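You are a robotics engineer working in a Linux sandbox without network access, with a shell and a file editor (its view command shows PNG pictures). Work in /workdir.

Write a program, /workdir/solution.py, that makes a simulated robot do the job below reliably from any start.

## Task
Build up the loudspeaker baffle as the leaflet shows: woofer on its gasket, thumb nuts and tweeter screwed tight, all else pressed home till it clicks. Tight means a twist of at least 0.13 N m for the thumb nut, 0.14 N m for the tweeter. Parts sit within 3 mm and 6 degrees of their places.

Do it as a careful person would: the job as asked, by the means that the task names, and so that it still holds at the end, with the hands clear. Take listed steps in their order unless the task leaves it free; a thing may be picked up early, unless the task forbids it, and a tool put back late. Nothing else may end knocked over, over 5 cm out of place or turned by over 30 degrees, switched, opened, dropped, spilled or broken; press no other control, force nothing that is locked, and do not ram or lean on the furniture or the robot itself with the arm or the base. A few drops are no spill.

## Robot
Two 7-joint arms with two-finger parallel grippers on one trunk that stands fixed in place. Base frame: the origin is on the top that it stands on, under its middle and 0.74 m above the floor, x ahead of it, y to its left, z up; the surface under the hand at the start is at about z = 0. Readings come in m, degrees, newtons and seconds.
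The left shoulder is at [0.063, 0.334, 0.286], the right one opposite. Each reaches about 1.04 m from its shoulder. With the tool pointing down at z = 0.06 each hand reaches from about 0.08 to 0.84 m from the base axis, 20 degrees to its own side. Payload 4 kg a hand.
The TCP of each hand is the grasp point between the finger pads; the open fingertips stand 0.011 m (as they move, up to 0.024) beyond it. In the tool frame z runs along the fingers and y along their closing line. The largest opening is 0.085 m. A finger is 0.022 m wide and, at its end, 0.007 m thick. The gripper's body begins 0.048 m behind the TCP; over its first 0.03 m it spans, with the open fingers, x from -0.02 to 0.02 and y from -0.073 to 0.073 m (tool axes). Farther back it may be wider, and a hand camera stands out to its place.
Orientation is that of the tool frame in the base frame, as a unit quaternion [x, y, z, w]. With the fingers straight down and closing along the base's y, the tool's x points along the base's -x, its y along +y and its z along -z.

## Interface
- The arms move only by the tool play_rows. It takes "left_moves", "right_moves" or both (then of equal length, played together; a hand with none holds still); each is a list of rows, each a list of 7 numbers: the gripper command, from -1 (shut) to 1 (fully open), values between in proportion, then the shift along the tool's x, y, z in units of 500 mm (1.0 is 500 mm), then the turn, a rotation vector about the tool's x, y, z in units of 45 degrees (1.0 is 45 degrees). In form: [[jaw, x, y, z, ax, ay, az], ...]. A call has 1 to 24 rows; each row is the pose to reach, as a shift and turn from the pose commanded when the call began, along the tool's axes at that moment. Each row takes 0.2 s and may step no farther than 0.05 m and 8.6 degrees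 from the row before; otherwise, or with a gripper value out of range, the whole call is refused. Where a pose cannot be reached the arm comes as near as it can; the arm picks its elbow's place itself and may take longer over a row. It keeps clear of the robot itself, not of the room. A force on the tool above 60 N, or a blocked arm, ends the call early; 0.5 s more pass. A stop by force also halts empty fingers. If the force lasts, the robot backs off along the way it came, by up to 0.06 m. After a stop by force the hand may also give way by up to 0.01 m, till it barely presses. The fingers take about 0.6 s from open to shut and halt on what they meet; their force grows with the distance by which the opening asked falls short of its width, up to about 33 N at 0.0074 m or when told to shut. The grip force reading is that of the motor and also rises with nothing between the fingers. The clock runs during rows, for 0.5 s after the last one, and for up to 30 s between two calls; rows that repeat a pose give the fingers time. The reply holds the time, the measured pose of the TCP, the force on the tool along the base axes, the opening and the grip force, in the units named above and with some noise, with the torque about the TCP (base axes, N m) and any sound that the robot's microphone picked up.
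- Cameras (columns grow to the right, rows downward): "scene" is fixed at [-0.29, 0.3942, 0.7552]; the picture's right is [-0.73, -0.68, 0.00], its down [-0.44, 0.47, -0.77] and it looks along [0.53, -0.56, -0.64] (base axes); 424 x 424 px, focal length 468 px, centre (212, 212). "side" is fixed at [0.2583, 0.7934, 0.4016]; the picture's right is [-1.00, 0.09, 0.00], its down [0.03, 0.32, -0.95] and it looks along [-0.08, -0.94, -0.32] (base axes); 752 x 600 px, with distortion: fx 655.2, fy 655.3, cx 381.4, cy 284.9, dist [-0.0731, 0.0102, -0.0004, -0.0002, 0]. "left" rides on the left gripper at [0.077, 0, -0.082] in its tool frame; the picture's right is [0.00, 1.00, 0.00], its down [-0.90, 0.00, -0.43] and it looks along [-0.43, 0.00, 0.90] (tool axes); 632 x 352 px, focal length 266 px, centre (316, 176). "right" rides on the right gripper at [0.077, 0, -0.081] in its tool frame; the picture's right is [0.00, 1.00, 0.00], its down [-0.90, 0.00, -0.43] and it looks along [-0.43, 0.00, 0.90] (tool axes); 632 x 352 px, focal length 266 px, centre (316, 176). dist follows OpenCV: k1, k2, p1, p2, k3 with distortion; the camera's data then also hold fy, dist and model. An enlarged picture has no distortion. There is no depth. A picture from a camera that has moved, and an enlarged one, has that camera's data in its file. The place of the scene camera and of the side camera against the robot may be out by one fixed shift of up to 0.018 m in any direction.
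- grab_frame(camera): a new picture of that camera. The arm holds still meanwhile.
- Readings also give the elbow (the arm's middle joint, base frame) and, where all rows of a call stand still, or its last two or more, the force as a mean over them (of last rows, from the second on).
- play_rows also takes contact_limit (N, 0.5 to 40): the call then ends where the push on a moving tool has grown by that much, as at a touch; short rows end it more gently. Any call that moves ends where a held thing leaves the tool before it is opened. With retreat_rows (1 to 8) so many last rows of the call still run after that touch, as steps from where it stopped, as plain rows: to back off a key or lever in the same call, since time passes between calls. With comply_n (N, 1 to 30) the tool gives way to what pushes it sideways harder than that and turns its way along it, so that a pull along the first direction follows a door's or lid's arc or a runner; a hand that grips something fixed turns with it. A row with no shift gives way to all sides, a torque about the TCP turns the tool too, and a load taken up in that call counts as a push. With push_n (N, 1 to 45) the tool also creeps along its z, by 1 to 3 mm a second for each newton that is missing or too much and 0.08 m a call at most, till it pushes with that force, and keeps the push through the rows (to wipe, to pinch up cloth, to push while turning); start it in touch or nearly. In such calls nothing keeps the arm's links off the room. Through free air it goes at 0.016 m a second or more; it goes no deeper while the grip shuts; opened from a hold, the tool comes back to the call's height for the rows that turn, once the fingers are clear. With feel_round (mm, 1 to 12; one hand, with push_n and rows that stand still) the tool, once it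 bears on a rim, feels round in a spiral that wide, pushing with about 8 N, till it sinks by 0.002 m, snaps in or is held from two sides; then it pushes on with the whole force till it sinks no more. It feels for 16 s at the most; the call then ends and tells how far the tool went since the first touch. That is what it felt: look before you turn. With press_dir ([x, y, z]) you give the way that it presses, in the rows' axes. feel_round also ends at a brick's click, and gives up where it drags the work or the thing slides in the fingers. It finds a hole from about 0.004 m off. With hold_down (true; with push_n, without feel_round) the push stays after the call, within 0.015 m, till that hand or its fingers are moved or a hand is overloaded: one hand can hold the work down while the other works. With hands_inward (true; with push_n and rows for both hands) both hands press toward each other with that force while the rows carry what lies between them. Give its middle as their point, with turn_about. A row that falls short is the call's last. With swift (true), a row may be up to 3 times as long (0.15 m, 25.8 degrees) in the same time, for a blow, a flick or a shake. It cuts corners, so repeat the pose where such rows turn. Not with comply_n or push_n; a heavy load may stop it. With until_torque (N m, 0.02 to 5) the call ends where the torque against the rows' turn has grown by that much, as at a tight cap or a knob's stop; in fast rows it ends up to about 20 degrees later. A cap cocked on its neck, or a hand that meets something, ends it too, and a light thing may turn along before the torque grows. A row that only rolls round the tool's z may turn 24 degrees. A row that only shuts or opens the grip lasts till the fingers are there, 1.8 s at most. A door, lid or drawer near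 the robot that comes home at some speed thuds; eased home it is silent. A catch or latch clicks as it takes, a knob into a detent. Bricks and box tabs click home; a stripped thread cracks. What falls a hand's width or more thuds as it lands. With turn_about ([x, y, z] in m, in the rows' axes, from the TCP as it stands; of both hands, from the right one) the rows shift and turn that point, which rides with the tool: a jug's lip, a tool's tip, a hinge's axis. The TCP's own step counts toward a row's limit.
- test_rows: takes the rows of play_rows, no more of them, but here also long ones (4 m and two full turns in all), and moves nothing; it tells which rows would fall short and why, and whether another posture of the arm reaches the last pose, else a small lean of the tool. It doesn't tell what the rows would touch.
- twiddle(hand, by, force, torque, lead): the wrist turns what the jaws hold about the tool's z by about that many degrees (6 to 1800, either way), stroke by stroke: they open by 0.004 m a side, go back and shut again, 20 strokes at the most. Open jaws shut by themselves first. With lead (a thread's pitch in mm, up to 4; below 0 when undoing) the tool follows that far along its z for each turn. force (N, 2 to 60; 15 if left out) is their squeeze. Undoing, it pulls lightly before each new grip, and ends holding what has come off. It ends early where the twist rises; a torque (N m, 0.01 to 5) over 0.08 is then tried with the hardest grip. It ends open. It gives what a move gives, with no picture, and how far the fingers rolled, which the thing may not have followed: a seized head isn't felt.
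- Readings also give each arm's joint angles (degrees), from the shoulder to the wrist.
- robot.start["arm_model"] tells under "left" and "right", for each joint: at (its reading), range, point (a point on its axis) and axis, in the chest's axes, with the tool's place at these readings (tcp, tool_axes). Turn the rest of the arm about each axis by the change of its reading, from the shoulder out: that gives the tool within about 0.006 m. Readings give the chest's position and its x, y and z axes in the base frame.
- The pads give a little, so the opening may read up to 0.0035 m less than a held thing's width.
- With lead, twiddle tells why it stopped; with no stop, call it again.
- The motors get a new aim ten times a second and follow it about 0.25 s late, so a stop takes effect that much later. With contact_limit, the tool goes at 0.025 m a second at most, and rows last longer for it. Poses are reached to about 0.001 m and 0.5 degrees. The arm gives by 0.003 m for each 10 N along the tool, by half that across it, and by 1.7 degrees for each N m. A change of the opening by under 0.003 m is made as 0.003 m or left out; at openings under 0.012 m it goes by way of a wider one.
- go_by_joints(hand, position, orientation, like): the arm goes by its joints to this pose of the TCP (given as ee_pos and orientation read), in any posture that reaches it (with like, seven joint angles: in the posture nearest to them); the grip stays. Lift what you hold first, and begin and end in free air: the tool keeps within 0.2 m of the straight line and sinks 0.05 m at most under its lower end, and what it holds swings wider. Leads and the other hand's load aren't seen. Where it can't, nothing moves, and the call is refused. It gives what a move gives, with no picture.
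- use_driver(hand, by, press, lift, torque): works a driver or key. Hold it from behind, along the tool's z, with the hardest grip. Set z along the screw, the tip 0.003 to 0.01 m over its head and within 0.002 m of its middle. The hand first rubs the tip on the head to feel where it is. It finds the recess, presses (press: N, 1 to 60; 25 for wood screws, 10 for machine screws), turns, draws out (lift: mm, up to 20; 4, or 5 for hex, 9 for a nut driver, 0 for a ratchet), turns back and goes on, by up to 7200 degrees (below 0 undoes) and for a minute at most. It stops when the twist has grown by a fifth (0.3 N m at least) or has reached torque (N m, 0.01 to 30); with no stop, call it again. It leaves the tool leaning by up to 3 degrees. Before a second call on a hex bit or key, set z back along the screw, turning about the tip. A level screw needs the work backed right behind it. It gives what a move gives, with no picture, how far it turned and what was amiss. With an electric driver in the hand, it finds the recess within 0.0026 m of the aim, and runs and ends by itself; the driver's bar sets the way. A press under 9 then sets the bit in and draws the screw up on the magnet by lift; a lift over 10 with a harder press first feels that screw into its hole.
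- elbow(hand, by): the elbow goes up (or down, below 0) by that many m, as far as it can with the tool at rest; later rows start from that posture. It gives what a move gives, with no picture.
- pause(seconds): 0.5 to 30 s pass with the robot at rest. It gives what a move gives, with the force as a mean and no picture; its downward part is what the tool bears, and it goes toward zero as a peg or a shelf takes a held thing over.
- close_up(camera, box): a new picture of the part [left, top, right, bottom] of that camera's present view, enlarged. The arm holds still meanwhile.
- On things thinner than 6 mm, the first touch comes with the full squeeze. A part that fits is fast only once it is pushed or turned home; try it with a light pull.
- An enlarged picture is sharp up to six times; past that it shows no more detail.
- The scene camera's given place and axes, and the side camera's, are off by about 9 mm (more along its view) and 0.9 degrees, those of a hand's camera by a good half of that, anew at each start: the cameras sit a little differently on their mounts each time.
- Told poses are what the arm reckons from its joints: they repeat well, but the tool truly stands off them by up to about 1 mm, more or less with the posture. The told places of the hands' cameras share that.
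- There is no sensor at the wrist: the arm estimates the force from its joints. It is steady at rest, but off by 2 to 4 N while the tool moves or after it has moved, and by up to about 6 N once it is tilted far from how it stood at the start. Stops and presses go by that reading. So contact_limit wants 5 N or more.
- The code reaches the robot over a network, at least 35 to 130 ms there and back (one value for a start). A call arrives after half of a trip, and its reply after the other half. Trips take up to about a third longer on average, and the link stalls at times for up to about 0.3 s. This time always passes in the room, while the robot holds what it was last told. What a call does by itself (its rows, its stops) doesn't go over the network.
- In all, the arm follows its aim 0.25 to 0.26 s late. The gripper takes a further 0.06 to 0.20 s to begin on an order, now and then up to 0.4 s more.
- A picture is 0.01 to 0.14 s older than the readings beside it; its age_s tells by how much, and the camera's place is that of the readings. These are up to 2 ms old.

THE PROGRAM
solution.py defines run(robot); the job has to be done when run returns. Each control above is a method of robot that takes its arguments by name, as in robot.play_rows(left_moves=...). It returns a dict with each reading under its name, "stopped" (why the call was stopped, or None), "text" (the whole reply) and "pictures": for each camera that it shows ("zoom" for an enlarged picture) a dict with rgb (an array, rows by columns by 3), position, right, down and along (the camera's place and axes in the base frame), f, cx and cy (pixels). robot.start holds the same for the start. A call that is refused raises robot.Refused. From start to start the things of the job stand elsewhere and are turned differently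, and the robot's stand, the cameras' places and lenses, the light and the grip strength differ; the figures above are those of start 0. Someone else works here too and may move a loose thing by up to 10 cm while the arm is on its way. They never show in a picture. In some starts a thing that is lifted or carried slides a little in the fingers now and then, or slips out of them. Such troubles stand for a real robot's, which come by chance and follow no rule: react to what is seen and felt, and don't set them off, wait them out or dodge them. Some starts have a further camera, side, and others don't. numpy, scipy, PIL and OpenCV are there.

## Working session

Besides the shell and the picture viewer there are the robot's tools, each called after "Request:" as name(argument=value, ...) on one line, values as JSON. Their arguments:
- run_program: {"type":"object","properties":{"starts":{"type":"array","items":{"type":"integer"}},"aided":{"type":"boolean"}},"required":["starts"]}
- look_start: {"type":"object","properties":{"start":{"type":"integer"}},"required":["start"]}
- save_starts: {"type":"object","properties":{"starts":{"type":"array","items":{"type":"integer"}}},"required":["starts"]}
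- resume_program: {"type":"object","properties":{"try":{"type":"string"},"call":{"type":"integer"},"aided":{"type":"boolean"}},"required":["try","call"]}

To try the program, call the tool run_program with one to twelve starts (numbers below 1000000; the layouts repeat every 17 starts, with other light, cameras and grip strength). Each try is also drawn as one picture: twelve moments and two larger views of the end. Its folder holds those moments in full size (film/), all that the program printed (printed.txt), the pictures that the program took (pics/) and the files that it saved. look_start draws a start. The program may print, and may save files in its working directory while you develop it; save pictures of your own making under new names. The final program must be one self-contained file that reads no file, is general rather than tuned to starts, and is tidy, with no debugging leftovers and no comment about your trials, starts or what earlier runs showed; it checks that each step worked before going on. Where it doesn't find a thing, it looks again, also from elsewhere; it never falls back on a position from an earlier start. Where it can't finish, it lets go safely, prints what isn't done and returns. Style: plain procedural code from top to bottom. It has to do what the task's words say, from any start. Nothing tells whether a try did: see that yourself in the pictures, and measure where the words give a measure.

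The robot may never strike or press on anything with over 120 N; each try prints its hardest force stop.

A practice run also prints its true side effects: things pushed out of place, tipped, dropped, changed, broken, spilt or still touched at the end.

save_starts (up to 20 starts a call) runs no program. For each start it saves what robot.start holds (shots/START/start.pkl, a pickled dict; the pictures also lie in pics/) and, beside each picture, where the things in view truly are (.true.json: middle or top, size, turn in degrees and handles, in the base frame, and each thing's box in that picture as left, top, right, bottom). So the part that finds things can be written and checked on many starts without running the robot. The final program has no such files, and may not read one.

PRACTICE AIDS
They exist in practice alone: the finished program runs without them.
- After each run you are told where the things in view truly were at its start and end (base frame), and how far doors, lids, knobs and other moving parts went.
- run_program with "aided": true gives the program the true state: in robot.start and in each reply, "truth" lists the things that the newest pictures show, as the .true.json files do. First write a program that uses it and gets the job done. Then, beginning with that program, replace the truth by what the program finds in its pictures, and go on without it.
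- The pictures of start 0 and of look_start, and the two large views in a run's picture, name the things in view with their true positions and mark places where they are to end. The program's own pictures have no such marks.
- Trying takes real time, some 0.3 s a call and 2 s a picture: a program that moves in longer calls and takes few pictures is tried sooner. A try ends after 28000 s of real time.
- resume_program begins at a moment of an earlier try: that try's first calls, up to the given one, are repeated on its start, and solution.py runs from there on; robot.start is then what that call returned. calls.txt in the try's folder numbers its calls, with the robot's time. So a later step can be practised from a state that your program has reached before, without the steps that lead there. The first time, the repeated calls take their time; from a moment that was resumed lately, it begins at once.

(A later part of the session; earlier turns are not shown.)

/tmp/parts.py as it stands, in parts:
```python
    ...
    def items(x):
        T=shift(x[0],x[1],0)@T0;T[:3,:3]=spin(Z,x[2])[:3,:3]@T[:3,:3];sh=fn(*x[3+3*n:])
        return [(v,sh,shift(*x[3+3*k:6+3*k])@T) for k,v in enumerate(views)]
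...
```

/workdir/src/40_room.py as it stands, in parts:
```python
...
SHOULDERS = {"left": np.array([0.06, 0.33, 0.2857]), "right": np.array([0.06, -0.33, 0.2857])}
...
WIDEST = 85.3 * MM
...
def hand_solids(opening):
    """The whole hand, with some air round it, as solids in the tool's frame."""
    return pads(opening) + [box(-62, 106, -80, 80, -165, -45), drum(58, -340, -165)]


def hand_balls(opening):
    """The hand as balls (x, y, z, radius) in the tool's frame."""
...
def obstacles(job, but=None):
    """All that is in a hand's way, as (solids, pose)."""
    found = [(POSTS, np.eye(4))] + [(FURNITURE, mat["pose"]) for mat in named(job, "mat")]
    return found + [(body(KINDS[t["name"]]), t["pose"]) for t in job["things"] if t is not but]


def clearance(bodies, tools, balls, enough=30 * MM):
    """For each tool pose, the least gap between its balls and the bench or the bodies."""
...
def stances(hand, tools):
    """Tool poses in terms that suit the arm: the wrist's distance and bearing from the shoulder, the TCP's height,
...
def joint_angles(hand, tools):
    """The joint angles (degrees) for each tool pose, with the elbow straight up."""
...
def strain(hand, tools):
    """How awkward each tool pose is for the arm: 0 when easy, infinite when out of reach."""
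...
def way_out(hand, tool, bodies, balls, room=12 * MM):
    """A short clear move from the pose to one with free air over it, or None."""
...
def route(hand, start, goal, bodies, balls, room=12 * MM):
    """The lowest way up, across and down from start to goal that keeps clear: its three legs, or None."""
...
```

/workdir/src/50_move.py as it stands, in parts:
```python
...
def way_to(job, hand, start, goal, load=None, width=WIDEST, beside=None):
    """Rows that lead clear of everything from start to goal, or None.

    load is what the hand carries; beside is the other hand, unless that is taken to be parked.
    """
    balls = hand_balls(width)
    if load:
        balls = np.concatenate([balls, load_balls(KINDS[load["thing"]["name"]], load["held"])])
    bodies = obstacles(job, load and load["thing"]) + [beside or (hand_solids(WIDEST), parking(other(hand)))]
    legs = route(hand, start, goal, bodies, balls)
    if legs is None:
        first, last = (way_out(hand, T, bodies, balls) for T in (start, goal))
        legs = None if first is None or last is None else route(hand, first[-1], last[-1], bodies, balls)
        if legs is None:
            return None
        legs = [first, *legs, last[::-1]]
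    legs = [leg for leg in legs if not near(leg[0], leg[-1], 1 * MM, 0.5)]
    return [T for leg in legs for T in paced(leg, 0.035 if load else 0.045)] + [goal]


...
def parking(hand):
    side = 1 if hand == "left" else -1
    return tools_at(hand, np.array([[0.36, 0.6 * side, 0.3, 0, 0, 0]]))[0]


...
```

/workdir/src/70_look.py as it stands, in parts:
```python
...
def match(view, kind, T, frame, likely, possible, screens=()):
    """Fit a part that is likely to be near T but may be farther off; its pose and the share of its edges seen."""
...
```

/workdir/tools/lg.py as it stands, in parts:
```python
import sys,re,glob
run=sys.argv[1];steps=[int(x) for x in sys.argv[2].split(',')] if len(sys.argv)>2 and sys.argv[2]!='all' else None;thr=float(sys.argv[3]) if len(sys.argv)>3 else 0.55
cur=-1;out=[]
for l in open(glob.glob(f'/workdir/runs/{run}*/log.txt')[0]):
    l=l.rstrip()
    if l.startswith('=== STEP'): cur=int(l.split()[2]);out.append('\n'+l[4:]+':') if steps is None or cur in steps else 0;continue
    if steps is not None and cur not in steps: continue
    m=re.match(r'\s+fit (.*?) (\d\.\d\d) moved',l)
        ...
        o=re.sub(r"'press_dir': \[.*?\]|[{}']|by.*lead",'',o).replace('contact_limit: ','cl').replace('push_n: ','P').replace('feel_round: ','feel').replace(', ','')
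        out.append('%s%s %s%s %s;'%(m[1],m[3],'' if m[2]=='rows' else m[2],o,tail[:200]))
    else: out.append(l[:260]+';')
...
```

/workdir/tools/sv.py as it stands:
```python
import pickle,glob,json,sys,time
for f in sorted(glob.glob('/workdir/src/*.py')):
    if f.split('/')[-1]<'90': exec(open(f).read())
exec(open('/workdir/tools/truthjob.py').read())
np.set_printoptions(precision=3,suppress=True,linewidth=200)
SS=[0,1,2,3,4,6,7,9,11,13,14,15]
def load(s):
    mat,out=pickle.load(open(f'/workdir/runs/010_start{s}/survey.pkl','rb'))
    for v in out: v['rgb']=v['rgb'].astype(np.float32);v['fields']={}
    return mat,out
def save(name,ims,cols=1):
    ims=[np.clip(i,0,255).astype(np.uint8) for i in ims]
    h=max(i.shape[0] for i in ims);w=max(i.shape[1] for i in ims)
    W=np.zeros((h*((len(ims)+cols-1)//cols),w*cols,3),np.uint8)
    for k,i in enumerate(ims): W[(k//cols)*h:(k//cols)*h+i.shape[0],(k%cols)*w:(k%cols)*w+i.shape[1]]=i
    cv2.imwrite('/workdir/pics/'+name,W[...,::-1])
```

```bash
cd /workdir && python - <<'E'
s=open('tools/lg.py').read()
s=s.replace("    l=l.rstrip()\n","    l=re.sub(r'( \\| )?stops so far: \\d+, the hardest at \\d+ N( \\| )?','',l).rstrip()\n    if l.endswith(tuple('0123456789]')) and re.match(r'\\d+ ',l): l+=' '\n")
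s=s.replace("    if steps is not None and cur not in steps: continue","    if (steps is not None and cur not in steps) or (steps is None and cur<0): continue")
s=s.replace("else 0.55","else 0.0")
s=s.replace("        out.append('%s%s %s%s %s;'","        if m[2]=='twiddle': out.append('tw'+re.sub(r'fingers rolled: |\\.0 | strokes: |stopped: ','',tail)+';');continue\n        if m[2]=='rows' and tail in ('','CONTACT'): continue\n        tail=tail.replace('heard: ','')\n        out.append('%s%s %s%s %s;'")
open('tools/lg.py','w').write(s)
E
sed -n '/^15[0-9] /p' runs/017_start21/log.txt | cut -c1-200; grep -n -A3 '^158 ' runs/017_start21/log.txt | cut -c1-200; echo; sed -n '/^312 /,/^345 /p' runs/017_start23/log.txt | cut -c1-170; grep -E '^43[2-5] ' runs/017_start23/log.txt | cut -c1-200
```

```text
150 rows l 3  t=381.8 p=[478.6, -273.4, 71.9] F=[0.6, 0.9, 0.0] w=16.8 
151 rows l 3  t=383.0 p=[478.7, -273.5, 72.1] F=[0.6, 0.9, 0.0] w=16.8 
152 rows l 3  t=384.2 p=[478.7, -273.4, 72.0] F=[0.5, 0.9, 0.0] w=16.8 
153 rows l 3  t=385.4 p=[479.5, -272.9, 71.5] F=[0.7, 0.0, 0.5] w=16.8 
154 close_up l  {'box': [191, 156, 465, 309]}  
155 rows l 3  t=387.0 p=[480.2, -272.4, 68.3] F=[-0.1, -0.1, -1.2] w=16.8 
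156 rows l 19 {'contact_limit': 5} t=390.7 p=[479.7, -272.0, 60.4] F=[-0.9, 0.7, 0.3] w=16.8 j=[55, 61, -3, 53, 6, 51, -11] stopped in row 15 (left hand): the force on the tool changed by as much as w
157 rows l 1  t=391.7 p=[479.7, -272.0, 60.2] F=[-1.1, 0.9, -0.2] w=32.8 
158 rows l 4  t=393.1 p=[479.8, -272.2, 105.6] F=[0.2, 1.1, 0.4] w=32.8 
490:158 rows l 4  t=393.1 p=[479.8, -272.2, 105.6] F=[0.2, 1.1, 0.4] w=32.8 
491-TROUBLE no way leads there
492-TROUBLE no way leads there
493-TROUBLE no way leads there

312 rows l 20  t=1219.1 p=[389.9, -208.9, 147.3] F=[-1.0, 1.7, -1.4] w=85.2 j=[57, 52, -3, 54, 3, 74, -70] 
313 rows l 8  t=1221.3 p=[275.6, -308.1, 69.0] F=[-1.2, 0.2, 0.2] w=85.2 
314 close_up l  {'box': [18, 0, 589, 317]}  
   fit board 0.11 moved [0.2, 0.3, -0.0] [0.0, 0.0, -0.1] at [278.2, -306.5, -0.0]
   fit board 0.41 moved [-0.1, -0.8, -0.0] [0.0, 0.0, 0.4] at [269.3, -303.3, -0.0]
315 rows l 1  t=1222.5 p=[275.6, -308.0, 68.8] F=[-1.3, 0.4, -0.1] w=72.3 
316 rows l 3  t=1223.7 p=[266.5, -304.1, 59.0] F=[0.3, 0.8, -1.4] w=72.3 
317 rows l 3 {'contact_limit': 7} t=1225.8 p=[266.6, -303.4, 22.3] F=[-1.6, -0.1, 1.1] w=72.3 
318 rows l 1  t=1227.5 p=[266.5, -303.5, 22.7] F=[-1.6, 0.5, 1.8] w=56.1 
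319 rows l 4  t=1228.8 p=[266.8, -304.0, 69.2] F=[-2.3, 0.9, -3.3] w=56.1 
320 test_rows l 11   every row is in reach
321 rows l 11  t=1231.7 p=[367.9, -206.9, 61.7] F=[-1.1, -0.1, -1.8] w=56.1 j=[57, 56, -6, 64, 6, 61, -64] 
322 rows l 3  t=1232.8 p=[367.4, -206.6, 55.8] F=[-0.8, -0.5, 0.0] w=56.1 
323 close_up l  {'box': [0, 0, 632, 352]}  
   fit board 0.36 moved [-0.1, 0.1, 0.1] [-0.0, 0.3, -0.1] at [370.1, -206.7, 33.0]
   fit board 0.26 moved [-0.5, 0.0, -0.0] [-0.0, -1.5, -0.0] at [361.4, -206.6, 37.3]
   fit baffle 0.30 moved [0.2, 0.1, -0.0] [0.0, 0.0, -0.0] at [370.5, -88.8, 0.2]
   fit baffle 0.88 moved [-0.4, 0.5, 0.0] [0.0, 0.0, -0.3] at [369.2, -87.4, 0.3]
   fit baffle 0.88 moved [-0.0, 0.0, 0.0] [0.0, 0.0, -0.0] at [369.2, -87.4, 0.3]
324 rows l 3  t=1234.5 p=[363.3, -205.7, 56.5] F=[0.5, 1.1, -0.3] w=56.1 
325 rows l 3  t=1235.6 p=[363.3, -204.7, 56.2] F=[0.9, 0.4, -1.3] w=56.1 
326 close_up l  {'box': [0, 0, 632, 352]}  
   fit board 0.41 moved [-0.0, -0.0, 0.0] [-0.0, -0.0, -0.0] at [365.9, -205.0, 33.3]
   fit board 0.21 moved [-0.0, 0.0, -0.0] [-0.0, 0.4, -0.0] at [358.1, -204.7, 37.9]
   fit baffle 0.89 moved [0.2, -0.2, -0.1] [0.0, 0.0, -0.0] at [369.4, -87.6, 0.3]
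   fit baffle 0.89 moved [0.0, -0.0, -0.0] [0.0, 0.0, -0.0] at [369.5, -87.6, 0.2]
327 rows l 3  t=1237.1 p=[363.7, -205.2, 52.0] F=[-0.2, 3.0, -1.3] w=56.1 
328 rows l 3  t=1238.3 p=[363.8, -205.3, 52.4] F=[-0.3, 3.0, -1.4] w=56.1 
329 rows l 19 {'contact_limit': 5} t=1240.6 p=[363.9, -206.2, 51.3] F=[0.3, 2.7, 0.5] w=56.1 j=[57, 56, -7, 65, 6, 59, -62] stopped in row 9 (left hand): the force on the
LOWER 10.2
330 rows l 6 {'push_n': 9, 'press_dir': [0.01, -0.0, 1.0]} t=1242.4 p=[363.9, -206.0, 48.2] F=[0.0, 3.2, 6.5] w=56.1 
PUSH 9: 7.1 (0.4 -0.6)
331 rows l 6 {'push_n': 10, 'press_dir': [0.02, -0.01, 1.0], 'feel_round': 3} t=1259.2 p=[361.9, -206.9, 42.9] F=[3.0, -2.9, 5.6] w=56.1 the left tool went since the firs
PUSH 10: 1.8 (-1.6 -1.5)
332 rows l 1  t=1261.0 p=[361.4, -206.4, 42.7] F=[-0.2, -1.6, 0.2] w=72.0 
333 rows l 4  t=1262.4 p=[360.7, -205.4, 84.3] F=[0.1, 1.5, -0.7] w=72.0 
334 rows l 3  t=1263.5 p=[362.2, -207.4, 87.6] F=[-1.4, 1.8, -0.1] w=72.0 
335 rows l 3  t=1264.7 p=[362.1, -207.3, 87.6] F=[-1.4, 1.7, -0.1] w=72.0 
336 test_rows l 4   every row is in reach
337 test_rows l 3   every row is in reach
338 rows l 3  t=1266.2 p=[365.5, -205.3, 100.8] F=[-0.3, -0.6, -0.6] w=85.2 
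339 grab_frame l    
   fit baffle 1.00 moved [-0.1, -0.1, -0.0] [0.0, 0.0, -0.1] at [369.6, -87.7, 0.2]
340 close_up l  {'box': [14, 0, 603, 328]}  
   fit baffle 1.00 moved [-0.2, 0.1, 0.1] [0.0, 0.0, 0.0] at [369.4, -87.6, 0.1]
   fit baffle 1.00 moved [0.0, 0.0, 0.0] [0.0, 0.0, 0.0] at [369.4, -87.6, 0.1]
   fit board 0.18 moved [-0.0, 0.0, -0.1] [-0.0, -0.0, 0.0] at [365.9, -205.5, 19.5]
   fit board 0.19 moved [0.0, -0.0, -0.0] [0.0, 0.0, 0.0] at [365.9, -205.5, 17.2]
SEAT None
TROUBLE the part is not on its place
341 rows l 1  t=1268.0 p=[365.6, -205.5, 100.5] F=[-0.3, -0.6, -0.5] w=16.5 
342 rows l 2  t=1268.9 p=[365.6, -205.5, 100.5] F=[-0.3, -0.7, -0.5] w=16.5 
343 test_rows l 24   every row is in reach
344 rows l 20  t=1274.3 p=[463.2, 431.0, 267.1] F=[0.9, -0.3, -1.8] w=16.5 j=[-10, 17, 6, 94, -2, 69, -10] 
345 rows l 5  t=1276.7 p=[357.6, 533.5, 300.0] F=[-0.2, 0.8, 0.5] w=16.5 
432 rows l 16 {'contact_limit': 5} t=1380.8 p=[366.0, -205.6, 55.0] F=[-1.9, 0.4, 4.0] w=0.0 j=[58, 56, -5, 65, 5, 59, -61] stopped in row 16 (left hand): the force on the tool changed by as much as w
433 rows l 6 {'push_n': 20, 'press_dir': [-0.0, -0.0, 1.0]} t=1382.6 p=[366.3, -205.8, 54.6] F=[-5.5, 6.1, 21.2] w=0.0 
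434 rows l 6 {'push_n': 30, 'press_dir': [-0.0, -0.0, 1.0]} t=1383.5 p=[366.5, -205.9, 53.8] F=[-2.1, 1.2, 3.7] w=0.0 heard: snap | stops so far: 1, the hardest at 60 N | stopped in row 2 (left hand):
435 rows l 4  t=1384.9 p=[366.3, -206.2, 101.1] F=[-3.5, -0.7, -2.2] w=0.0 stops so far: 1, the hardest at 60 N
```

```bash
cd /workdir && cat tools/views.py tools/sheet.py; ls runs/017_start19/*.jpg | wc -l; ls runs/017_start19/v0[01]*.jpg | xargs -n1 basename | tr '\n' ' '; ls runs/017_start23/v03[1-9]*.jpg | xargs -n1 basename | tr '\n' ' '
```

```text
exec(open('/workdir/tools/sv.py').read())
def views(run):
    d=glob.glob(f'/workdir/runs/{run}*')[0]
    V=pickle.load(open(d+'/state.pkl','rb'))[1]
    P=sorted((p for p in glob.glob(d+'/pics/*.png') if not p.split('/')[-1].startswith('000')),key=lambda p:int(p.split('/')[-1].split('_')[0]))
    P=P[len(P)-len(V):]
    out={}
    for v,p in zip(V,P):
        v['file']=p;out[v['call']]=v
    return out
def get(v):
    v=dict(v,rgb=cv2.imread(v['file'])[...,::-1].astype(np.float32),fields={})
    return v
def thing(v,name): return [t for t in v['things'] if t['name']==name][0]
def overlay(v,kind,T,screens=(),im=None,col=(0,255,0)):
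    im=v['rgb'].astype(np.uint8).copy() if im is None else im
    p,_=visible_edges(v,kind,T,screens)
    for u in project(v,apply(T,p)): cv2.circle(im,tuple(np.rint(u*8).astype(int).tolist()),6,col,-1,cv2.LINE_AA,3)
    return im
import sys,glob
from PIL import Image,ImageDraw
out=sys.argv[1];cols=int(sys.argv[2]);rot=int(sys.argv[3]);fs=sys.argv[4:]
ims=[Image.open(f).convert('RGB').rotate(rot) for f in fs]
w=max(i.width for i in ims);h=max(i.height for i in ims)
W=Image.new('RGB',(w*cols,h*((len(ims)+cols-1)//cols)))
for k,(i,f) in enumerate(zip(ims,fs)):
    ImageDraw.Draw(i).text((3,3),f.split('/')[-1],fill=(255,255,0))
    W.paste(i,((k%cols)*w,(k//cols)*h))
W.save(out)
72
v0010.jpg v0014.jpg v0018.jpg v0019.jpg v0020.jpg v0021.jpg v0022.jpg v0023.jpg v0024.jpg v0025.jpg v0026.jpg v0027.jpg v0031.jpg v0032.jpg v0033.jpg v0034.jpg v0035.jpg v0036.jpg v0037.jpg v0038.jpg v0039.jpg v0040.jpg v0044.jpg v0045.jpg v0046.jpg v0047.jpg v0051.jpg v0052.jpg v0053.jpg v0054.jpg v0055.jpg v0059.jpg v0060.jpg v0068.jpg v0103.jpg v0104.jpg v0112.jpg v0119.jpg v0120.jpg v0121.jpg v0171.jpg v0172.jpg v0173.jpg v0174.jpg v0175.jpg v0191.jpg v0192.jpg v0196.jpg v0314.jpg v0323.jpg v0326.jpg v0339.jpg v0340.jpg v0349.jpg v0350.jpg v0357.jpg v0367.jpg v0369.jpg v0377.jpg v0378.jpg v0389.jpg v0390.jpg v0399.jpg 
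```

```bash
cd /workdir && python tools/sheet.py pics/a.png 2 0 runs/017_start19/v0104.jpg runs/017_start19/v0112.jpg runs/017_start23/v0314.jpg runs/017_start23/v0323.jpg runs/017_start23/v0340.jpg runs/017_start23/v0390.jpg; grep -E '^7[2-7] ' runs/017_start19/log.txt | cut -c1-220
```

```text
72 rows l 1  t=84.2 p=[297.3, -89.9, 31.0] F=[-2.8, 2.0, 2.3] w=17.1 
73 rows l 4  t=85.6 p=[297.8, -89.9, 76.3] F=[-2.2, 1.1, 2.4] w=17.1 
74 test_rows l 12   every row is in reach
75 rows l 12  t=87.7 p=[355.8, -228.6, 82.8] F=[-0.7, -0.1, 2.0] w=0.0 j=[54, 57, -18, 58, 16, 67, -71] stopped in row 8 (left hand): the held thing left the tool; the commanded pose is now the measured one
76 test_rows l 24   every row is in reach
77 rows l 20  t=93.1 p=[535.3, 265.3, 337.4] F=[-1.2, 0.3, 1.2] w=0.0 j=[-2, 24, -16, 71, 6, 86, -32] 
```

View /workdir/pics/a.png

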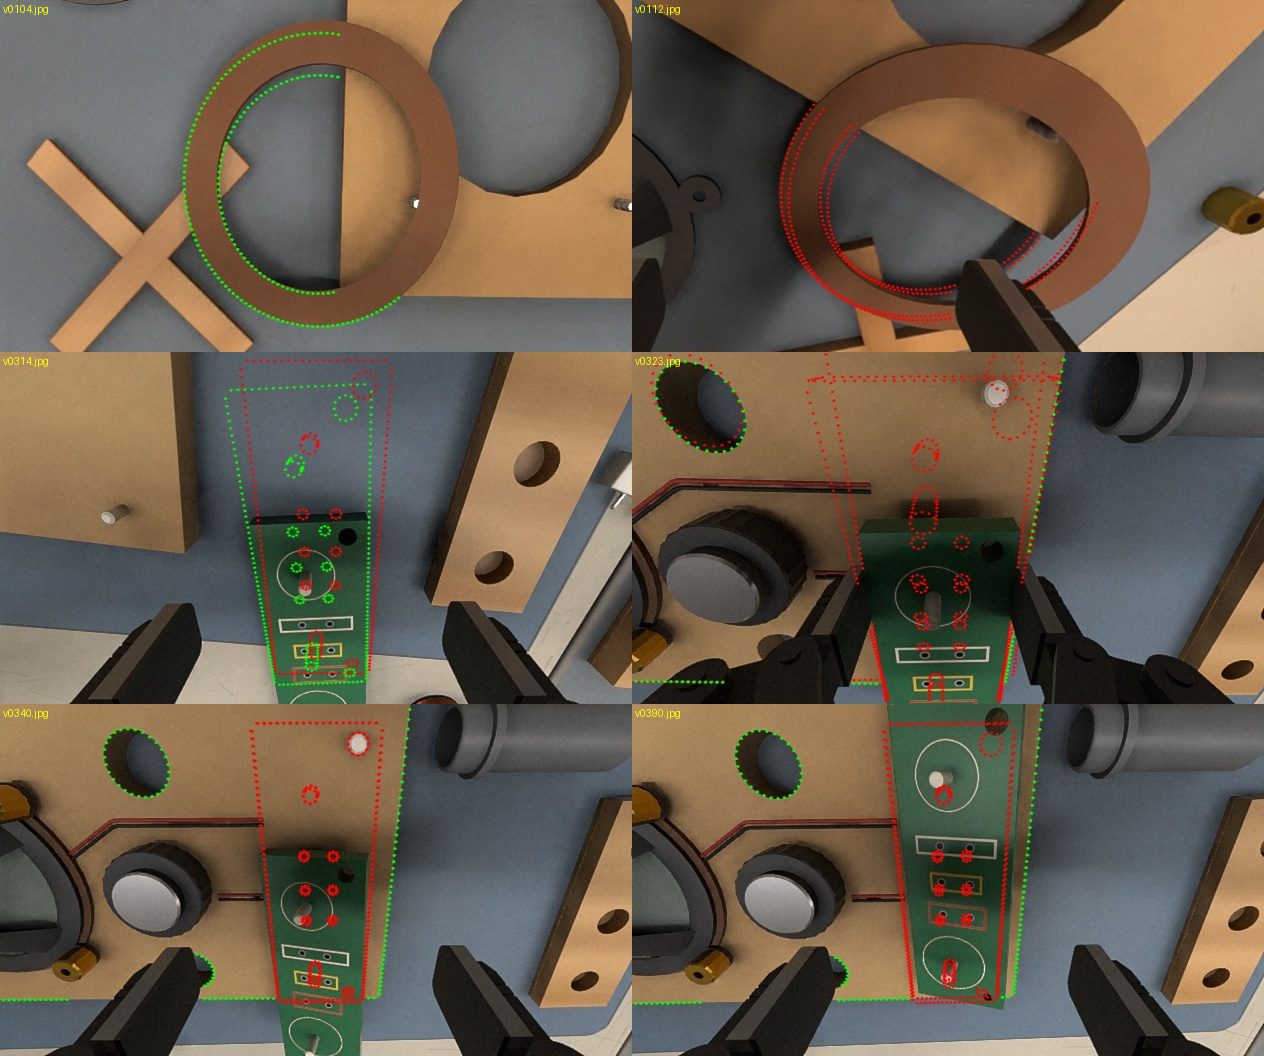

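```bash
cd /workdir && cat tools/sv.py; cat > /tmp/t1.py <<'E'
exec(open('/workdir/tools/sv.py').read())
import time
for run in ('017_start21','017_start22'):
    st=pickle.load(open(f'/workdir/runs/{run}/state.pkl','rb'))[0]
    job=pickle.loads(st[99][1])
    for h in SHOULDERS:
        T=job['aim'][h];print(run,h,T[:3,3].round(3),stances(h,T[None]).round(2),joint_angles(h,T[None]).round(),strain(h,T[None]))
    h='left';t=time.time()
    bodies=obstacles(job)+[(hand_solids(WIDEST),job['aim']['right'])];balls=hand_balls(0.033)
    print(clearance(bodies,job['aim'][h][None],balls),route(h,job['aim'][h],parking(h),bodies,balls) is not None,way_out(h,job['aim'][h],bodies,balls) is not None,way_out(h,parking(h),bodies,balls) is not None,time.time()-t)
    print([(t['name'],t['pose'][:3,3].round(3).tolist()) for t in job['things'] if t['name'] in('leaflet','mat','baffle')])
E
python /tmp/t1.py
```

```text
import pickle,glob,json,sys,time
for f in sorted(glob.glob('/workdir/src/*.py')):
    if f.split('/')[-1]<'90': exec(open(f).read())
exec(open('/workdir/tools/truthjob.py').read())
np.set_printoptions(precision=3,suppress=True,linewidth=200)
SS=[0,1,2,3,4,6,7,9,11,13,14,15]
def load(s):
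    mat,out=pickle.load(open(f'/workdir/runs/010_start{s}/survey.pkl','rb'))
    for v in out: v['rgb']=v['rgb'].astype(np.float32);v['fields']={}
    return mat,out
def save(name,ims,cols=1):
    ims=[np.clip(i,0,255).astype(np.uint8) for i in ims]
    h=max(i.shape[0] for i in ims);w=max(i.shape[1] for i in ims)
    W=np.zeros((h*((len(ims)+cols-1)//cols),w*cols,3),np.uint8)
    for k,i in enumerate(ims): W[(k//cols)*h:(k//cols)*h+i.shape[0],(k%cols)*w:(k%cols)*w+i.shape[1]]=i
    cv2.imwrite('/workdir/pics/'+name,W[...,::-1])
017_start21 left [ 0.48  -0.272  0.105] [[ 0.66 -0.98  0.11  0.04 -0.26  0.15]] [[56. 58.  0. 51.  3. 56. -9.]] [0.]
017_start21 right [ 0.358 -0.533  0.3  ] [[ 0.36 -0.6   0.3  -0.    0.   -0.01]] [[-34.   8.   0.  99.   0.  73.  -0.]] [0.]
[0.03] False True True 0.08462882041931152
[('baffle', [0.43, -0.302, 0.0]), ('mat', [0.374, -0.294, 0.0]), ('leaflet', [0.546, -0.29, 0.0])]
017_start22 left [ 0.23  -0.416  0.077] [[ 0.69 -1.32  0.08 -0.06 -0.26 -0.25]] [[76. 66.  0. 40. -4. 60. 16.]] [0.084]
017_start22 right [ 0.357 -0.534  0.3  ] [[ 0.36 -0.6   0.3  -0.   -0.    0.  ]] [[-34.   8.   0.  99.   0.  73.   0.]] [0.]
[0.03] True True True 0.10156726837158203
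[('baffle', [0.37, -0.291, 0.0]), ('mat', [0.377, -0.295, 0.0]), ('leaflet', [0.553, -0.291, -0.0])]
```

```bash
cd /workdir && cat > tools/shares.py <<'E'
import sys,re,glob,collections
S=collections.defaultdict(list)
for f in sorted(sum((glob.glob(f'/workdir/runs/{r}*/log.txt') for r in sys.argv[1:]),[])):
    run=f.split('/')[3];mode=None;name=None;cur=None
    def flush():
        global cur,mode
        if cur and cur['fits']:
            for n,v in cur['fits'].items():
                if mode: S[(mode if n==name else mode+'-host',n)].append((max(v),run[:3]+'_'+run[9:],cur['call']))
            if mode=='locate': mode='load'
        cur=None
    for l in open(f):
        m=re.match(r'\s+fit (.*?) (\d\.\d\d) moved',l)
        if m:
            if cur: cur['fits'].setdefault(m[1],[]).append(float(m[2]))
            continue
        flush()
        m=re.match(r'PLAN (.*) [lr] (final|detour)',l)
        if m: name=m[1];mode='locate'
        if l.startswith('WATCH True'): mode='watched'
        if l.startswith('LOWER') : pass
        if re.match(r'\d+ grab_frame',l) and mode in('load','watched'): mode='seat'
        if l.startswith(('TROUBLE','=== STEP','SEAT')): mode=None
        m=re.match(r'(\d+) close_up',l)
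        if m: cur=dict(call=m[1],fits={})
for k in sorted(S):
    v=sorted(S[k]);print(k,len(v),'med %.2f'%v[len(v)//2][0],' '.join('%.2f(%s:%s)'%x for x in v[:3] if x[0]<0.7))
E
python tools/shares.py 017
```

```text
('load', 'bass capacitor') 2 med 1.00 
('load', 'board') 10 med 0.98 0.36(017_23:323) 0.40(017_23:417) 0.41(017_23:326)
('load', 'gasket') 18 med 0.86 0.27(017_19:205)
('load', 'large coil') 3 med 0.82 
('load', 'nut') 37 med 0.90 
('load', 'resistor') 4 med 0.90 
('load', 'small coil') 4 med 0.85 
('load', 'treble capacitor') 2 med 0.96 
('load', 'tube') 7 med 0.73 
('load', 'tweeter') 7 med 0.77 0.69(017_18:300) 0.69(017_27:299)
('load', 'woofer') 11 med 0.80 
('load-host', 'baffle') 86 med 0.93 0.52(017_21:64) 0.52(017_28:69) 0.52(017_28:71)
('load-host', 'board') 7 med 1.00 
('locate', 'bass capacitor') 6 med 0.94 
('locate', 'board') 6 med 0.96 0.41(017_23:314) 0.42(017_23:357) 0.53(017_23:407)
('locate', 'gasket') 17 med 0.97 0.32(017_19:313) 0.33(017_19:223) 0.39(017_19:112)
('locate', 'large coil') 4 med 0.85 
('locate', 'nut') 32 med 0.80 0.00(017_17:110) 0.03(017_18:233) 0.67(017_26:158)
('locate', 'resistor') 8 med 0.86 0.67(017_26:450) 0.67(017_27:449)
('locate', 'small coil') 4 med 0.86 
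('locate', 'treble capacitor') 6 med 0.82 0.64(017_27:385)
('locate', 'tube') 11 med 0.66 0.52(017_18:641) 0.63(017_26:691) 0.63(017_27:650)
('locate', 'tweeter') 4 med 0.72 
('locate', 'woofer') 12 med 0.75 0.12(017_20:96) 0.69(017_27:80)
('seat', 'bass capacitor') 4 med 0.91 0.67(017_23:618)
('seat', 'board') 6 med 0.97 0.19(017_23:340) 0.54(017_23:378)
('seat', 'gasket') 11 med 0.94 
('seat', 'large coil') 4 med 0.80 0.65(017_26:566)
('seat', 'nut') 27 med 0.89 
('seat', 'resistor') 4 med 1.00 
('seat', 'small coil') 4 med 0.83 
('seat', 'treble capacitor') 4 med 0.98 
('seat', 'tube') 8 med 0.76 0.65(017_23:773)
('seat', 'tweeter') 4 med 0.81 
('seat', 'woofer') 11 med 0.75 
('seat-host', 'baffle') 67 med 1.00 0.66(017_18:168)
('seat-host', 'board') 20 med 0.99 
('watched', 'bass capacitor') 4 med 1.00 
('watched', 'large coil') 1 med 0.91 
('watched', 'resistor') 7 med 0.94 
('watched', 'treble capacitor') 5 med 0.96 
('watched', 'tube') 8 med 0.78 
('watched-host', 'baffle') 16 med 1.00 0.60(017_18:654)
('watched-host', 'board') 34 med 0.95 
```

```bash
cd /workdir && cat src/96_exp.py | head -30; grep -E '^(139|140|141) ' runs/017_start26/log.txt | cut -c1-200; sed -n '138,143p' runs/017_start26/calls.txt | cut -c1-200; cat > solution.py <<'E'
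import numpy as np
def show(tag,r):
    n=[t for t in r.get("truth",[]) if "nut" in str(t.get("name","")) and t.get("middle",[0,0,0])[2]>0.02]
    print(tag,r["left_moment"],r["left_gripper_width"],r["left_joint angles"][6],r["stopped"],[t.get("turn",t) for t in n])
def run(robot):
    r=robot.grab_frame(camera="left");print([t for t in r.get("truth",[]) if "nut" in str(t)][:1])
    r=robot.play_rows(left_moves=[[-1,0,0,0,0,0,0]]*4);show("shut",r)
    for k in range(8):
        r=robot.play_rows(left_moves=[[-1,0,0,0,0,0,1.5/45]]*3);show("fwd",r)
        if abs(r["left_moment"][2])>0.26: break
    for k in range(26):
        r=robot.play_rows(left_moves=[[-1,0,0,0,0,0,-2/45]]*3);show("back",r)
    r=robot.play_rows(left_moves=[[-0.3,0,0,0,0,0,0]]*3)
    r=robot.play_rows(left_moves=[[-0.3,0,0,-0.04,0,0,0],[-0.3,0,0,-0.08,0,0,0]])
    r=robot.play_rows(left_moves=[[-0.3,0,0,0,0,0,-k*20/45] for k in range(1,5)]);print(r["left_joint angles"],r["left_ee_pos"],r["time_s"])
    r=robot.elbow(hand="left",by=0.3);print(r["left_joint angles"],r["left_ee_pos"],r["time_s"],r["text"][-200:])
E
```

```text
def spy(job, point, tag):
    for cam in ("scene", "side"):
        s = command(job, "grab_frame", camera=cam)["pictures"][cam]
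        R = np.column_stack([s["right"], s["down"], s["along"]]); p = (point - np.array(s["position"])) @ R
        u = s["f"] * p[:2] / p[2] + (s["cx"], s["cy"]); h = np.array(np.shape(s["rgb"])[1::-1]) / 12
        z = command(job, "close_up", camera=cam, box=[int(v) for v in (*(u - h), *(u + h))])["pictures"]["zoom"]
        cv2.imwrite("spy_%s_%s.jpg" % (tag, cam), np.asarray(z["rgb"], np.uint8)[..., ::-1])
def peek(job, hand, point, tag):
    v = close_up(job, hand, point + np.array([[0, 0, 0.0], [0, 0, 0.02]]), 15 * MM); cv2.imwrite("spy_%s_%s.jpg" % (tag, hand), v["drawn"])
def watch(job, hand, point, az):
    for d, el, off in ((0.2, 25, 15), (0.22, 30, 10), (0.25, 35, 10)):
        eye = point + d * np.array([np.cos(np.radians(el)) * np.cos(np.radians(az)), np.cos(np.radians(el)) * np.sin(np.radians(az)), np.sin(np.radians(el))])
        look = unit(point - eye)
        cam = pose(eye, axes(look, -np.cross(look, Z))) @ spin(X, off)
        T = cam @ inverse(job["mount"][hand]); note("WATCH", T.round(2).tolist(), strain(hand, T[None]))
        try: travel(job, hand, T); return True
        except RuntimeError: pass
def feel_in(job, hand, goal, kind):
    load = job["load"]; P = goal @ load["held"]; ux, uy = P[:3, 0], P[:3, 1]
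    host = named(job, "board")[0]; place = inverse(host["pose"]) @ P
    w = watch(job, other(hand), P[:3, 3], AZ)
    for k, (dx, dy) in enumerate(OFFS):
        goal = line_up(job, host, place)
        g = pose((dx * ux + dy * uy) * MM) @ goal
        settle(job, hand, raised(g, 9.5 * MM)); zs = []
        for lim in (4, 4):
            r = straight(job, hand, raised(g, 1 * MM), 0.5 * MM, contact_limit=lim)
            d = (tool_pose(job, hand)[:3, 3] - goal[:3, 3]) / MM; zs.append("%.1f/%.1f" % (d[2], r[hand + "_force"][2]))
        note("PROBE", (dx, dy), "at %.1f %.1f" % (d @ ux, d @ uy), zs, job["clicks"])
        if w: peek(job, other(hand), P[:3, 3], "p%02d" % k)
139 twiddle l  {'by': 1800, 'force': 15, 'torque': 0.2, 'lead': 0.8} t=313.7 p=[333.0, 33.5, 56.4] F=[-1.2, 0.7, 1.5] w=24.8 j=[8, 53, -62, 113, 61, 54, 164] fingers rolled: 900.0 | strokes: 6
140 twiddle l  {'by': 1800, 'force': 15, 'torque': 0.2, 'lead': 0.8} t=359.9 p=[333.6, 35.1, 55.3] F=[-1.4, 1.7, 1.2] w=24.8 j=[13, 47, -52, 113, 53, 47, 120] fingers rolled: 335.0 | strokes: 5 | stop
141 rows l 20  t=364.5 p=[333.7, 35.0, 55.4] F=[-0.7, 1.6, 1.0] w=32.8 j=[37, 36, -14, 114, 15, 32, 4] 
138 243.6 s twiddle
139 313.7 s twiddle
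140 359.9 s twiddle
141 364.5 s play_rows
142 365.7 s play_rows
143 376.4 s twiddle
```

Request:
resume_program(try="017_start26", call=140, aided=true)

```text
start 26: the program ran to its end; ended at 407 s after 40 calls; force stops 0; side effects: none; picture: runs/018_start26/film.png
truly, at the start (base frame, m): loudspeaker baffle middle [0.377, -0.094, 0.018], turned -90.0 degrees; woofer gasket middle [0.297, 0.165, 0.01], turned 90.0 degrees; woofer middle [0.469, 0.148, 0.026], turned -90.0 degrees; thumb nut middle [0.152, -0.008, 0.007], turned -56.0 degrees; thumb nut middle [0.249, -0.002, 0.007], turned -133.0 degrees; thumb nut middle [0.172, 0.045, 0.007], turned 144.0 degrees; thumb nut middle [0.51, -0.004, 0.007], turned 15.0 degrees; tweeter middle [0.482, -0.388, 0.018], turned -90.0 degrees; port tube middle [0.596, -0.36, 0.017], turned 62.0 degrees; port tube middle [0.179, -0.082, 0.017], turned 149.0 degrees; crossover board middle [0.43, -0.316, 0.013], turned -91.0 degrees; large coil middle [0.089, -0.207, 0.01], turned 85.0 degrees; small coil middle [0.214, -0.243, 0.01], turned -175.0 degrees; bass capacitor middle [0.168, -0.161, 0.007], turned 24.0 degrees; treble capacitor middle [0.394, -0.443, 0.005], turned -55.0 degrees; ceramic resistor middle [0.469, -0.435, 0.005], turned 19.0 degrees
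truly, at the end (base frame, m): loudspeaker baffle middle [0.378, -0.093, 0.018], turned -91.0 degrees; woofer gasket middle [0.379, -0.014, 0.02], turned 73.0 degrees; woofer middle [0.379, -0.013, 0.047], turned -91.0 degrees; thumb nut middle [0.152, -0.008, 0.007], turned -56.0 degrees; thumb nut middle [0.333, 0.035, 0.031], turned -110.0 degrees; thumb nut middle [0.172, 0.045, 0.007], turned 144.0 degrees; thumb nut middle [0.51, -0.004, 0.007], turned 15.0 degrees; tweeter middle [0.482, -0.388, 0.018], turned -90.0 degrees; port tube middle [0.596, -0.36, 0.017], turned 62.0 degrees; port tube middle [0.179, -0.082, 0.017], turned 149.0 degrees; crossover board middle [0.43, -0.316, 0.013], turned -91.0 degrees; large coil middle [0.089, -0.207, 0.01], turned 85.0 degrees; small coil middle [0.214, -0.243, 0.01], turned -175.0 degrees; bass capacitor middle [0.168, -0.161, 0.007], turned 24.0 degrees; treble capacitor middle [0.394, -0.443, 0.005], turned -55.0 degrees; ceramic resistor middle [0.469, -0.435, 0.005], turned 19.0 degrees
[{'name': 'thumb nut', 'centre': [0.152, -0.008, 0.007], 'size': [0.017, 0.017, 0.014], 'yaw': -56.0, 'tilt': 0, 'foot_top_z': [0.0, 0.014]}]
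shut [-0.45, -0.13, 0.2] 0.0156 120.1 None []
fwd [-0.23, -0.16, 0.15] 0.0156 121.0 None []
fwd [-0.29, -0.05, 0.04] 0.0156 122.2 None []
fwd [-0.21, 0.0, 0.13] 0.0156 123.6 None []
fwd [-0.34, 0.27, 0.05] 0.0156 124.8 None []
fwd [-0.18, 0.14, 0.11] 0.0156 126.1 None []
fwd [-0.43, 0.24, 0.14] 0.016 127.6 None []
fwd [-0.22, 0.09, 0.14] 0.016 128.9 None []
fwd [-0.15, 0.0, 0.08] 0.016 130.3 None []
back [-0.32, -0.04, -0.26] 0.0156 128.5 None []
back [-0.2, -0.04, -0.15] 0.0156 126.8 None []
back [0.05, -0.19, 0.16] 0.0156 125.0 None []
back [-0.25, 0.01, 0.05] 0.0156 123.5 None []
back [-0.03, 0.03, 0.28] 0.0156 121.9 None []
back [-0.36, -0.02, 0.22] 0.0156 120.2 None []
back [-0.3, -0.14, 0.18] 0.0156 118.4 None []
back [-0.24, 0.1, -0.11] 0.0156 116.7 None []
back [-0.35, -0.26, -0.12] 0.0156 115.2 None []
back [0.14, -0.28, -0.03] 0.016 113.6 None []
back [-0.47, -0.17, 0.06] 0.016 111.7 None []
back [0.16, 0.16, 0.06] 0.0156 110.2 None []
back [-0.19, 0.2, 0.15] 0.0156 108.3 None []
back [-0.07, 0.32, 0.06] 0.0156 106.9 None []
back [-0.23, 0.19, 0.16] 0.0156 105.2 None []
back [-0.42, 0.12, 0.0] 0.0156 103.4 None []
back [-0.44, 0.05, 0.01] 0.0156 101.9 None []
back [-0.48, 0.02, 0.0] 0.0156 100.3 None []
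back [-0.16, 0.09, -0.05] 0.0156 98.6 None []
back [-0.34, 0.1, -0.08] 0.0156 96.8 None []
back [-0.17, -0.01, 0.09] 0.0156 95.4 None []
back [-0.31, -0.02, 0.03] 0.0156 93.8 None []
back [-0.57, -0.11, -0.13] 0.0156 92.2 None []
back [-0.11, -0.29, -0.04] 0.0156 90.3 None []
back [-0.31, -0.16, -0.04] 0.0156 89.3 None []
back [-0.33, 0.02, 0.08] 0.0156 87.7 None []
[52.8, 29.1, 8.1, 113.1, -6.7, 37.7, 55.7] [0.3331, 0.0354, 0.0964] 405.7
[52.6, 29.2, 7.9, 113.0, -6.5, 37.7, 55.7] [0.3332, 0.0353, 0.0961] 406.6 joint angles: [-29.2, 7.8, 6.1, 99.3, -0.7, 72.9, 1.1]
right_elbow: [0.1078, -0.3631, 0.7031]
chest position: [-0.0001, -0.0002, 0.2859]
chest axes: [[1.0, 0.0, 0.0], [0.0, 1.0, 0.0], [0.0, 0.0, 1.0]]
```

```bash
cd /workdir && cat > solution.py <<'E'
import numpy as np
def show(robot,tag,r):
    g=robot.grab_frame(camera="left")
    n=[t for t in g.get("truth",[]) if "nut" in t["name"] and t["centre"][2]>0.02]
    print(tag,r["left_gripper_width"],r["left_joint angles"][6],str(r["stopped"])[:30],[t["yaw"] for t in n])
def run(robot):
    show(robot,"start",robot.start)
    r=robot.play_rows(left_moves=[[-1,0,0,0,0,0,0]]*4);show(robot,"shut",r)
    for sign,qs in ((1,(0.1,0.14,0.18,0.22,0.26)),(-1,(0.06,0.1,0.13,0.16,0.2,0.25))):
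        for q in qs:
            robot.play_rows(left_moves=[[-0.4,0,0,0,0,0,0]]*2);robot.play_rows(left_moves=[[-1,0,0,0,0,0,0]]*4)
            r=robot.play_rows(left_moves=[[-1,0,0,0,0,0,sign*k*0.5/45] for k in range(1,25)],until_torque=q);show(robot,(sign,q),r)
E
```

```text
(no output)
```

Request:
resume_program(try="017_start26", call=140, aided=true)

```text
start 26: the program ran to its end; ended at 443 s after 47 calls; force stops 0; side effects: ls nut1 is still touched; picture: runs/019_start26/film.png
truly, at the start (base frame, m): loudspeaker baffle middle [0.377, -0.094, 0.018], turned -90.0 degrees; woofer gasket middle [0.297, 0.165, 0.01], turned 90.0 degrees; woofer middle [0.469, 0.148, 0.026], turned -90.0 degrees; thumb nut middle [0.152, -0.008, 0.007], turned -56.0 degrees; thumb nut middle [0.249, -0.002, 0.007], turned -133.0 degrees; thumb nut middle [0.172, 0.045, 0.007], turned 144.0 degrees; thumb nut middle [0.51, -0.004, 0.007], turned 15.0 degrees; tweeter middle [0.482, -0.388, 0.018], turned -90.0 degrees; port tube middle [0.596, -0.36, 0.017], turned 62.0 degrees; port tube middle [0.179, -0.082, 0.017], turned 149.0 degrees; crossover board middle [0.43, -0.316, 0.013], turned -91.0 degrees; large coil middle [0.089, -0.207, 0.01], turned 85.0 degrees; small coil middle [0.214, -0.243, 0.01], turned -175.0 degrees; bass capacitor middle [0.168, -0.161, 0.007], turned 24.0 degrees; treble capacitor middle [0.394, -0.443, 0.005], turned -55.0 degrees; ceramic resistor middle [0.469, -0.435, 0.005], turned 19.0 degrees
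truly, at the end (base frame, m): loudspeaker baffle middle [0.374, -0.092, 0.018], turned -92.0 degrees; woofer gasket middle [0.378, -0.014, 0.02], turned 72.0 degrees; woofer middle [0.377, -0.012, 0.047], turned -92.0 degrees; thumb nut middle [0.152, -0.008, 0.007], turned -56.0 degrees; thumb nut middle [0.331, 0.037, 0.031], turned -139.0 degrees; thumb nut middle [0.172, 0.045, 0.007], turned 144.0 degrees; thumb nut middle [0.51, -0.004, 0.007], turned 15.0 degrees; tweeter middle [0.482, -0.388, 0.018], turned -90.0 degrees; port tube middle [0.596, -0.36, 0.017], turned 62.0 degrees; port tube middle [0.179, -0.082, 0.017], turned 149.0 degrees; crossover board middle [0.43, -0.316, 0.013], turned -91.0 degrees; large coil middle [0.089, -0.207, 0.01], turned 85.0 degrees; small coil middle [0.214, -0.243, 0.01], turned -175.0 degrees; bass capacitor middle [0.168, -0.161, 0.007], turned 24.0 degrees; treble capacitor middle [0.394, -0.443, 0.005], turned -55.0 degrees; ceramic resistor middle [0.469, -0.435, 0.005], turned 19.0 degrees
start 0.0248 120.1 the twist at the wrist rose to [-149.0]
shut 0.0156 120.1 None [-149.0]
(1, 0.1) 0.0156 120.6 stopped in row 4 (left hand):  [-149.0]
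(1, 0.14) 0.016 130.6 None [-159.0]
(1, 0.18) 0.0156 132.5 stopped in row 6 (left hand):  [-162.0]
(1, 0.22) 0.016 142.7 None [-173.0]
(1, 0.26) 0.016 153.0 None [175.0]
(-1, 0.06) 0.0156 148.1 stopped in row 13 (left hand): [179.0]
(-1, 0.1) 0.0156 137.8 None [-170.0]
(-1, 0.13) 0.0156 132.7 stopped in row 15 (left hand): [-164.0]
(-1, 0.16) 0.0156 122.5 None [-152.0]
(-1, 0.2) 0.0156 121.9 stopped in row 3 (left hand):  [-151.0]
(-1, 0.25) 0.0156 112.6 None [-139.0]
```

```bash
cd /workdir && cat > solution.py <<'E'
import numpy as np
def yaw(robot):
    g=robot.grab_frame(camera="left")
    return [t["yaw"] for t in g.get("truth",[]) if "nut" in t["name"] and t["centre"][2]>0.02]
def mz(robot):
    v=[robot.pause(seconds=1.0)["left_moment"][2] for _ in range(4)];return "%.3f+-%.3f"%(np.mean(v),np.std(v))
def turn(robot,jaw,a):
    n=int(abs(a)/4)+2
    return robot.play_rows(left_moves=[[jaw,0,0,0,0,0,k/n*a/45] for k in range(1,n+1)])
def jaws(robot,jaw): return robot.play_rows(left_moves=[[jaw,0,0,0,0,0,0]]*3)
def run(robot):
    print("start",yaw(robot),mz(robot))
    turn(robot,-0.3,-45)
    for a in (6,15,24,45,45,45,45):
        turn(robot,-0.3,2);m0=mz(robot);jaws(robot,-1);m1=mz(robot)
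        r=turn(robot,-1,a);m2=mz(robot);y=yaw(robot);jaws(robot,-0.3);m3=mz(robot)
        print(a,"open",m0,"shut",m1,"turned",m2,"let go",m3,y,r["left_gripper_width"],r["text"].partition("heard")[2][:30])
        turn(robot,-0.3,-47 if a>20 else -2)
E
```

```text
(no output)
```

Request:
resume_program(try="017_start26", call=140, aided=true)

```text
start 26: the program ran to its end; ended at 612 s after 160 calls; force stops 0; side effects: none; picture: runs/020_start26/film.png
truly, at the start (base frame, m): loudspeaker baffle middle [0.377, -0.094, 0.018], turned -90.0 degrees; woofer gasket middle [0.297, 0.165, 0.01], turned 90.0 degrees; woofer middle [0.469, 0.148, 0.026], turned -90.0 degrees; thumb nut middle [0.152, -0.008, 0.007], turned -56.0 degrees; thumb nut middle [0.249, -0.002, 0.007], turned -133.0 degrees; thumb nut middle [0.172, 0.045, 0.007], turned 144.0 degrees; thumb nut middle [0.51, -0.004, 0.007], turned 15.0 degrees; tweeter middle [0.482, -0.388, 0.018], turned -90.0 degrees; port tube middle [0.596, -0.36, 0.017], turned 62.0 degrees; port tube middle [0.179, -0.082, 0.017], turned 149.0 degrees; crossover board middle [0.43, -0.316, 0.013], turned -91.0 degrees; large coil middle [0.089, -0.207, 0.01], turned 85.0 degrees; small coil middle [0.214, -0.243, 0.01], turned -175.0 degrees; bass capacitor middle [0.168, -0.161, 0.007], turned 24.0 degrees; treble capacitor middle [0.394, -0.443, 0.005], turned -55.0 degrees; ceramic resistor middle [0.469, -0.435, 0.005], turned 19.0 degrees
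truly, at the end (base frame, m): loudspeaker baffle middle [0.36, -0.099, 0.018], turned -100.0 degrees; woofer gasket middle [0.375, -0.022, 0.02], turned 66.0 degrees; woofer middle [0.372, -0.019, 0.047], turned -100.0 degrees; thumb nut middle [0.152, -0.008, 0.007], turned -56.0 degrees; thumb nut middle [0.334, 0.035, 0.031], turned 165.0 degrees; thumb nut middle [0.172, 0.045, 0.007], turned 144.0 degrees; thumb nut middle [0.51, -0.004, 0.007], turned 15.0 degrees; tweeter middle [0.482, -0.388, 0.018], turned -90.0 degrees; port tube middle [0.596, -0.36, 0.017], turned 62.0 degrees; port tube middle [0.179, -0.082, 0.017], turned 149.0 degrees; crossover board middle [0.43, -0.316, 0.013], turned -91.0 degrees; large coil middle [0.089, -0.207, 0.01], turned 85.0 degrees; small coil middle [0.214, -0.243, 0.01], turned -175.0 degrees; bass capacitor middle [0.168, -0.161, 0.007], turned 24.0 degrees; treble capacitor middle [0.394, -0.443, 0.005], turned -55.0 degrees; ceramic resistor middle [0.469, -0.435, 0.005], turned 19.0 degrees
start [-149.0] 0.148+-0.004
6 open 0.025+-0.005 shut 0.070+-0.037 turned -0.105+-0.047 let go -0.117+-0.008 [-156.0] 0.016 
15 open -0.085+-0.005 shut -0.150+-0.040 turned -0.005+-0.107 let go -0.028+-0.008 [-171.0] 0.016 
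24 open -0.133+-0.004 shut -0.005+-0.066 turned 0.105+-0.134 let go 0.193+-0.008 [167.0] 0.0164 
45 open -0.013+-0.004 shut 0.168+-0.178 turned -0.062+-0.055 let go 0.043+-0.004 [158.0] 0.0164 
45 open 0.010+-0.007 shut 0.140+-0.019 turned 0.017+-0.152 let go -0.120+-0.000 [167.0] 0.016 
45 open 0.217+-0.004 shut 0.163+-0.025 turned -0.008+-0.070 let go -0.020+-0.007 [166.0] 0.0156 
45 open 0.112+-0.004 shut -0.025+-0.027 turned 0.142+-0.026 let go -0.062+-0.008 [165.0] 0.0156
```

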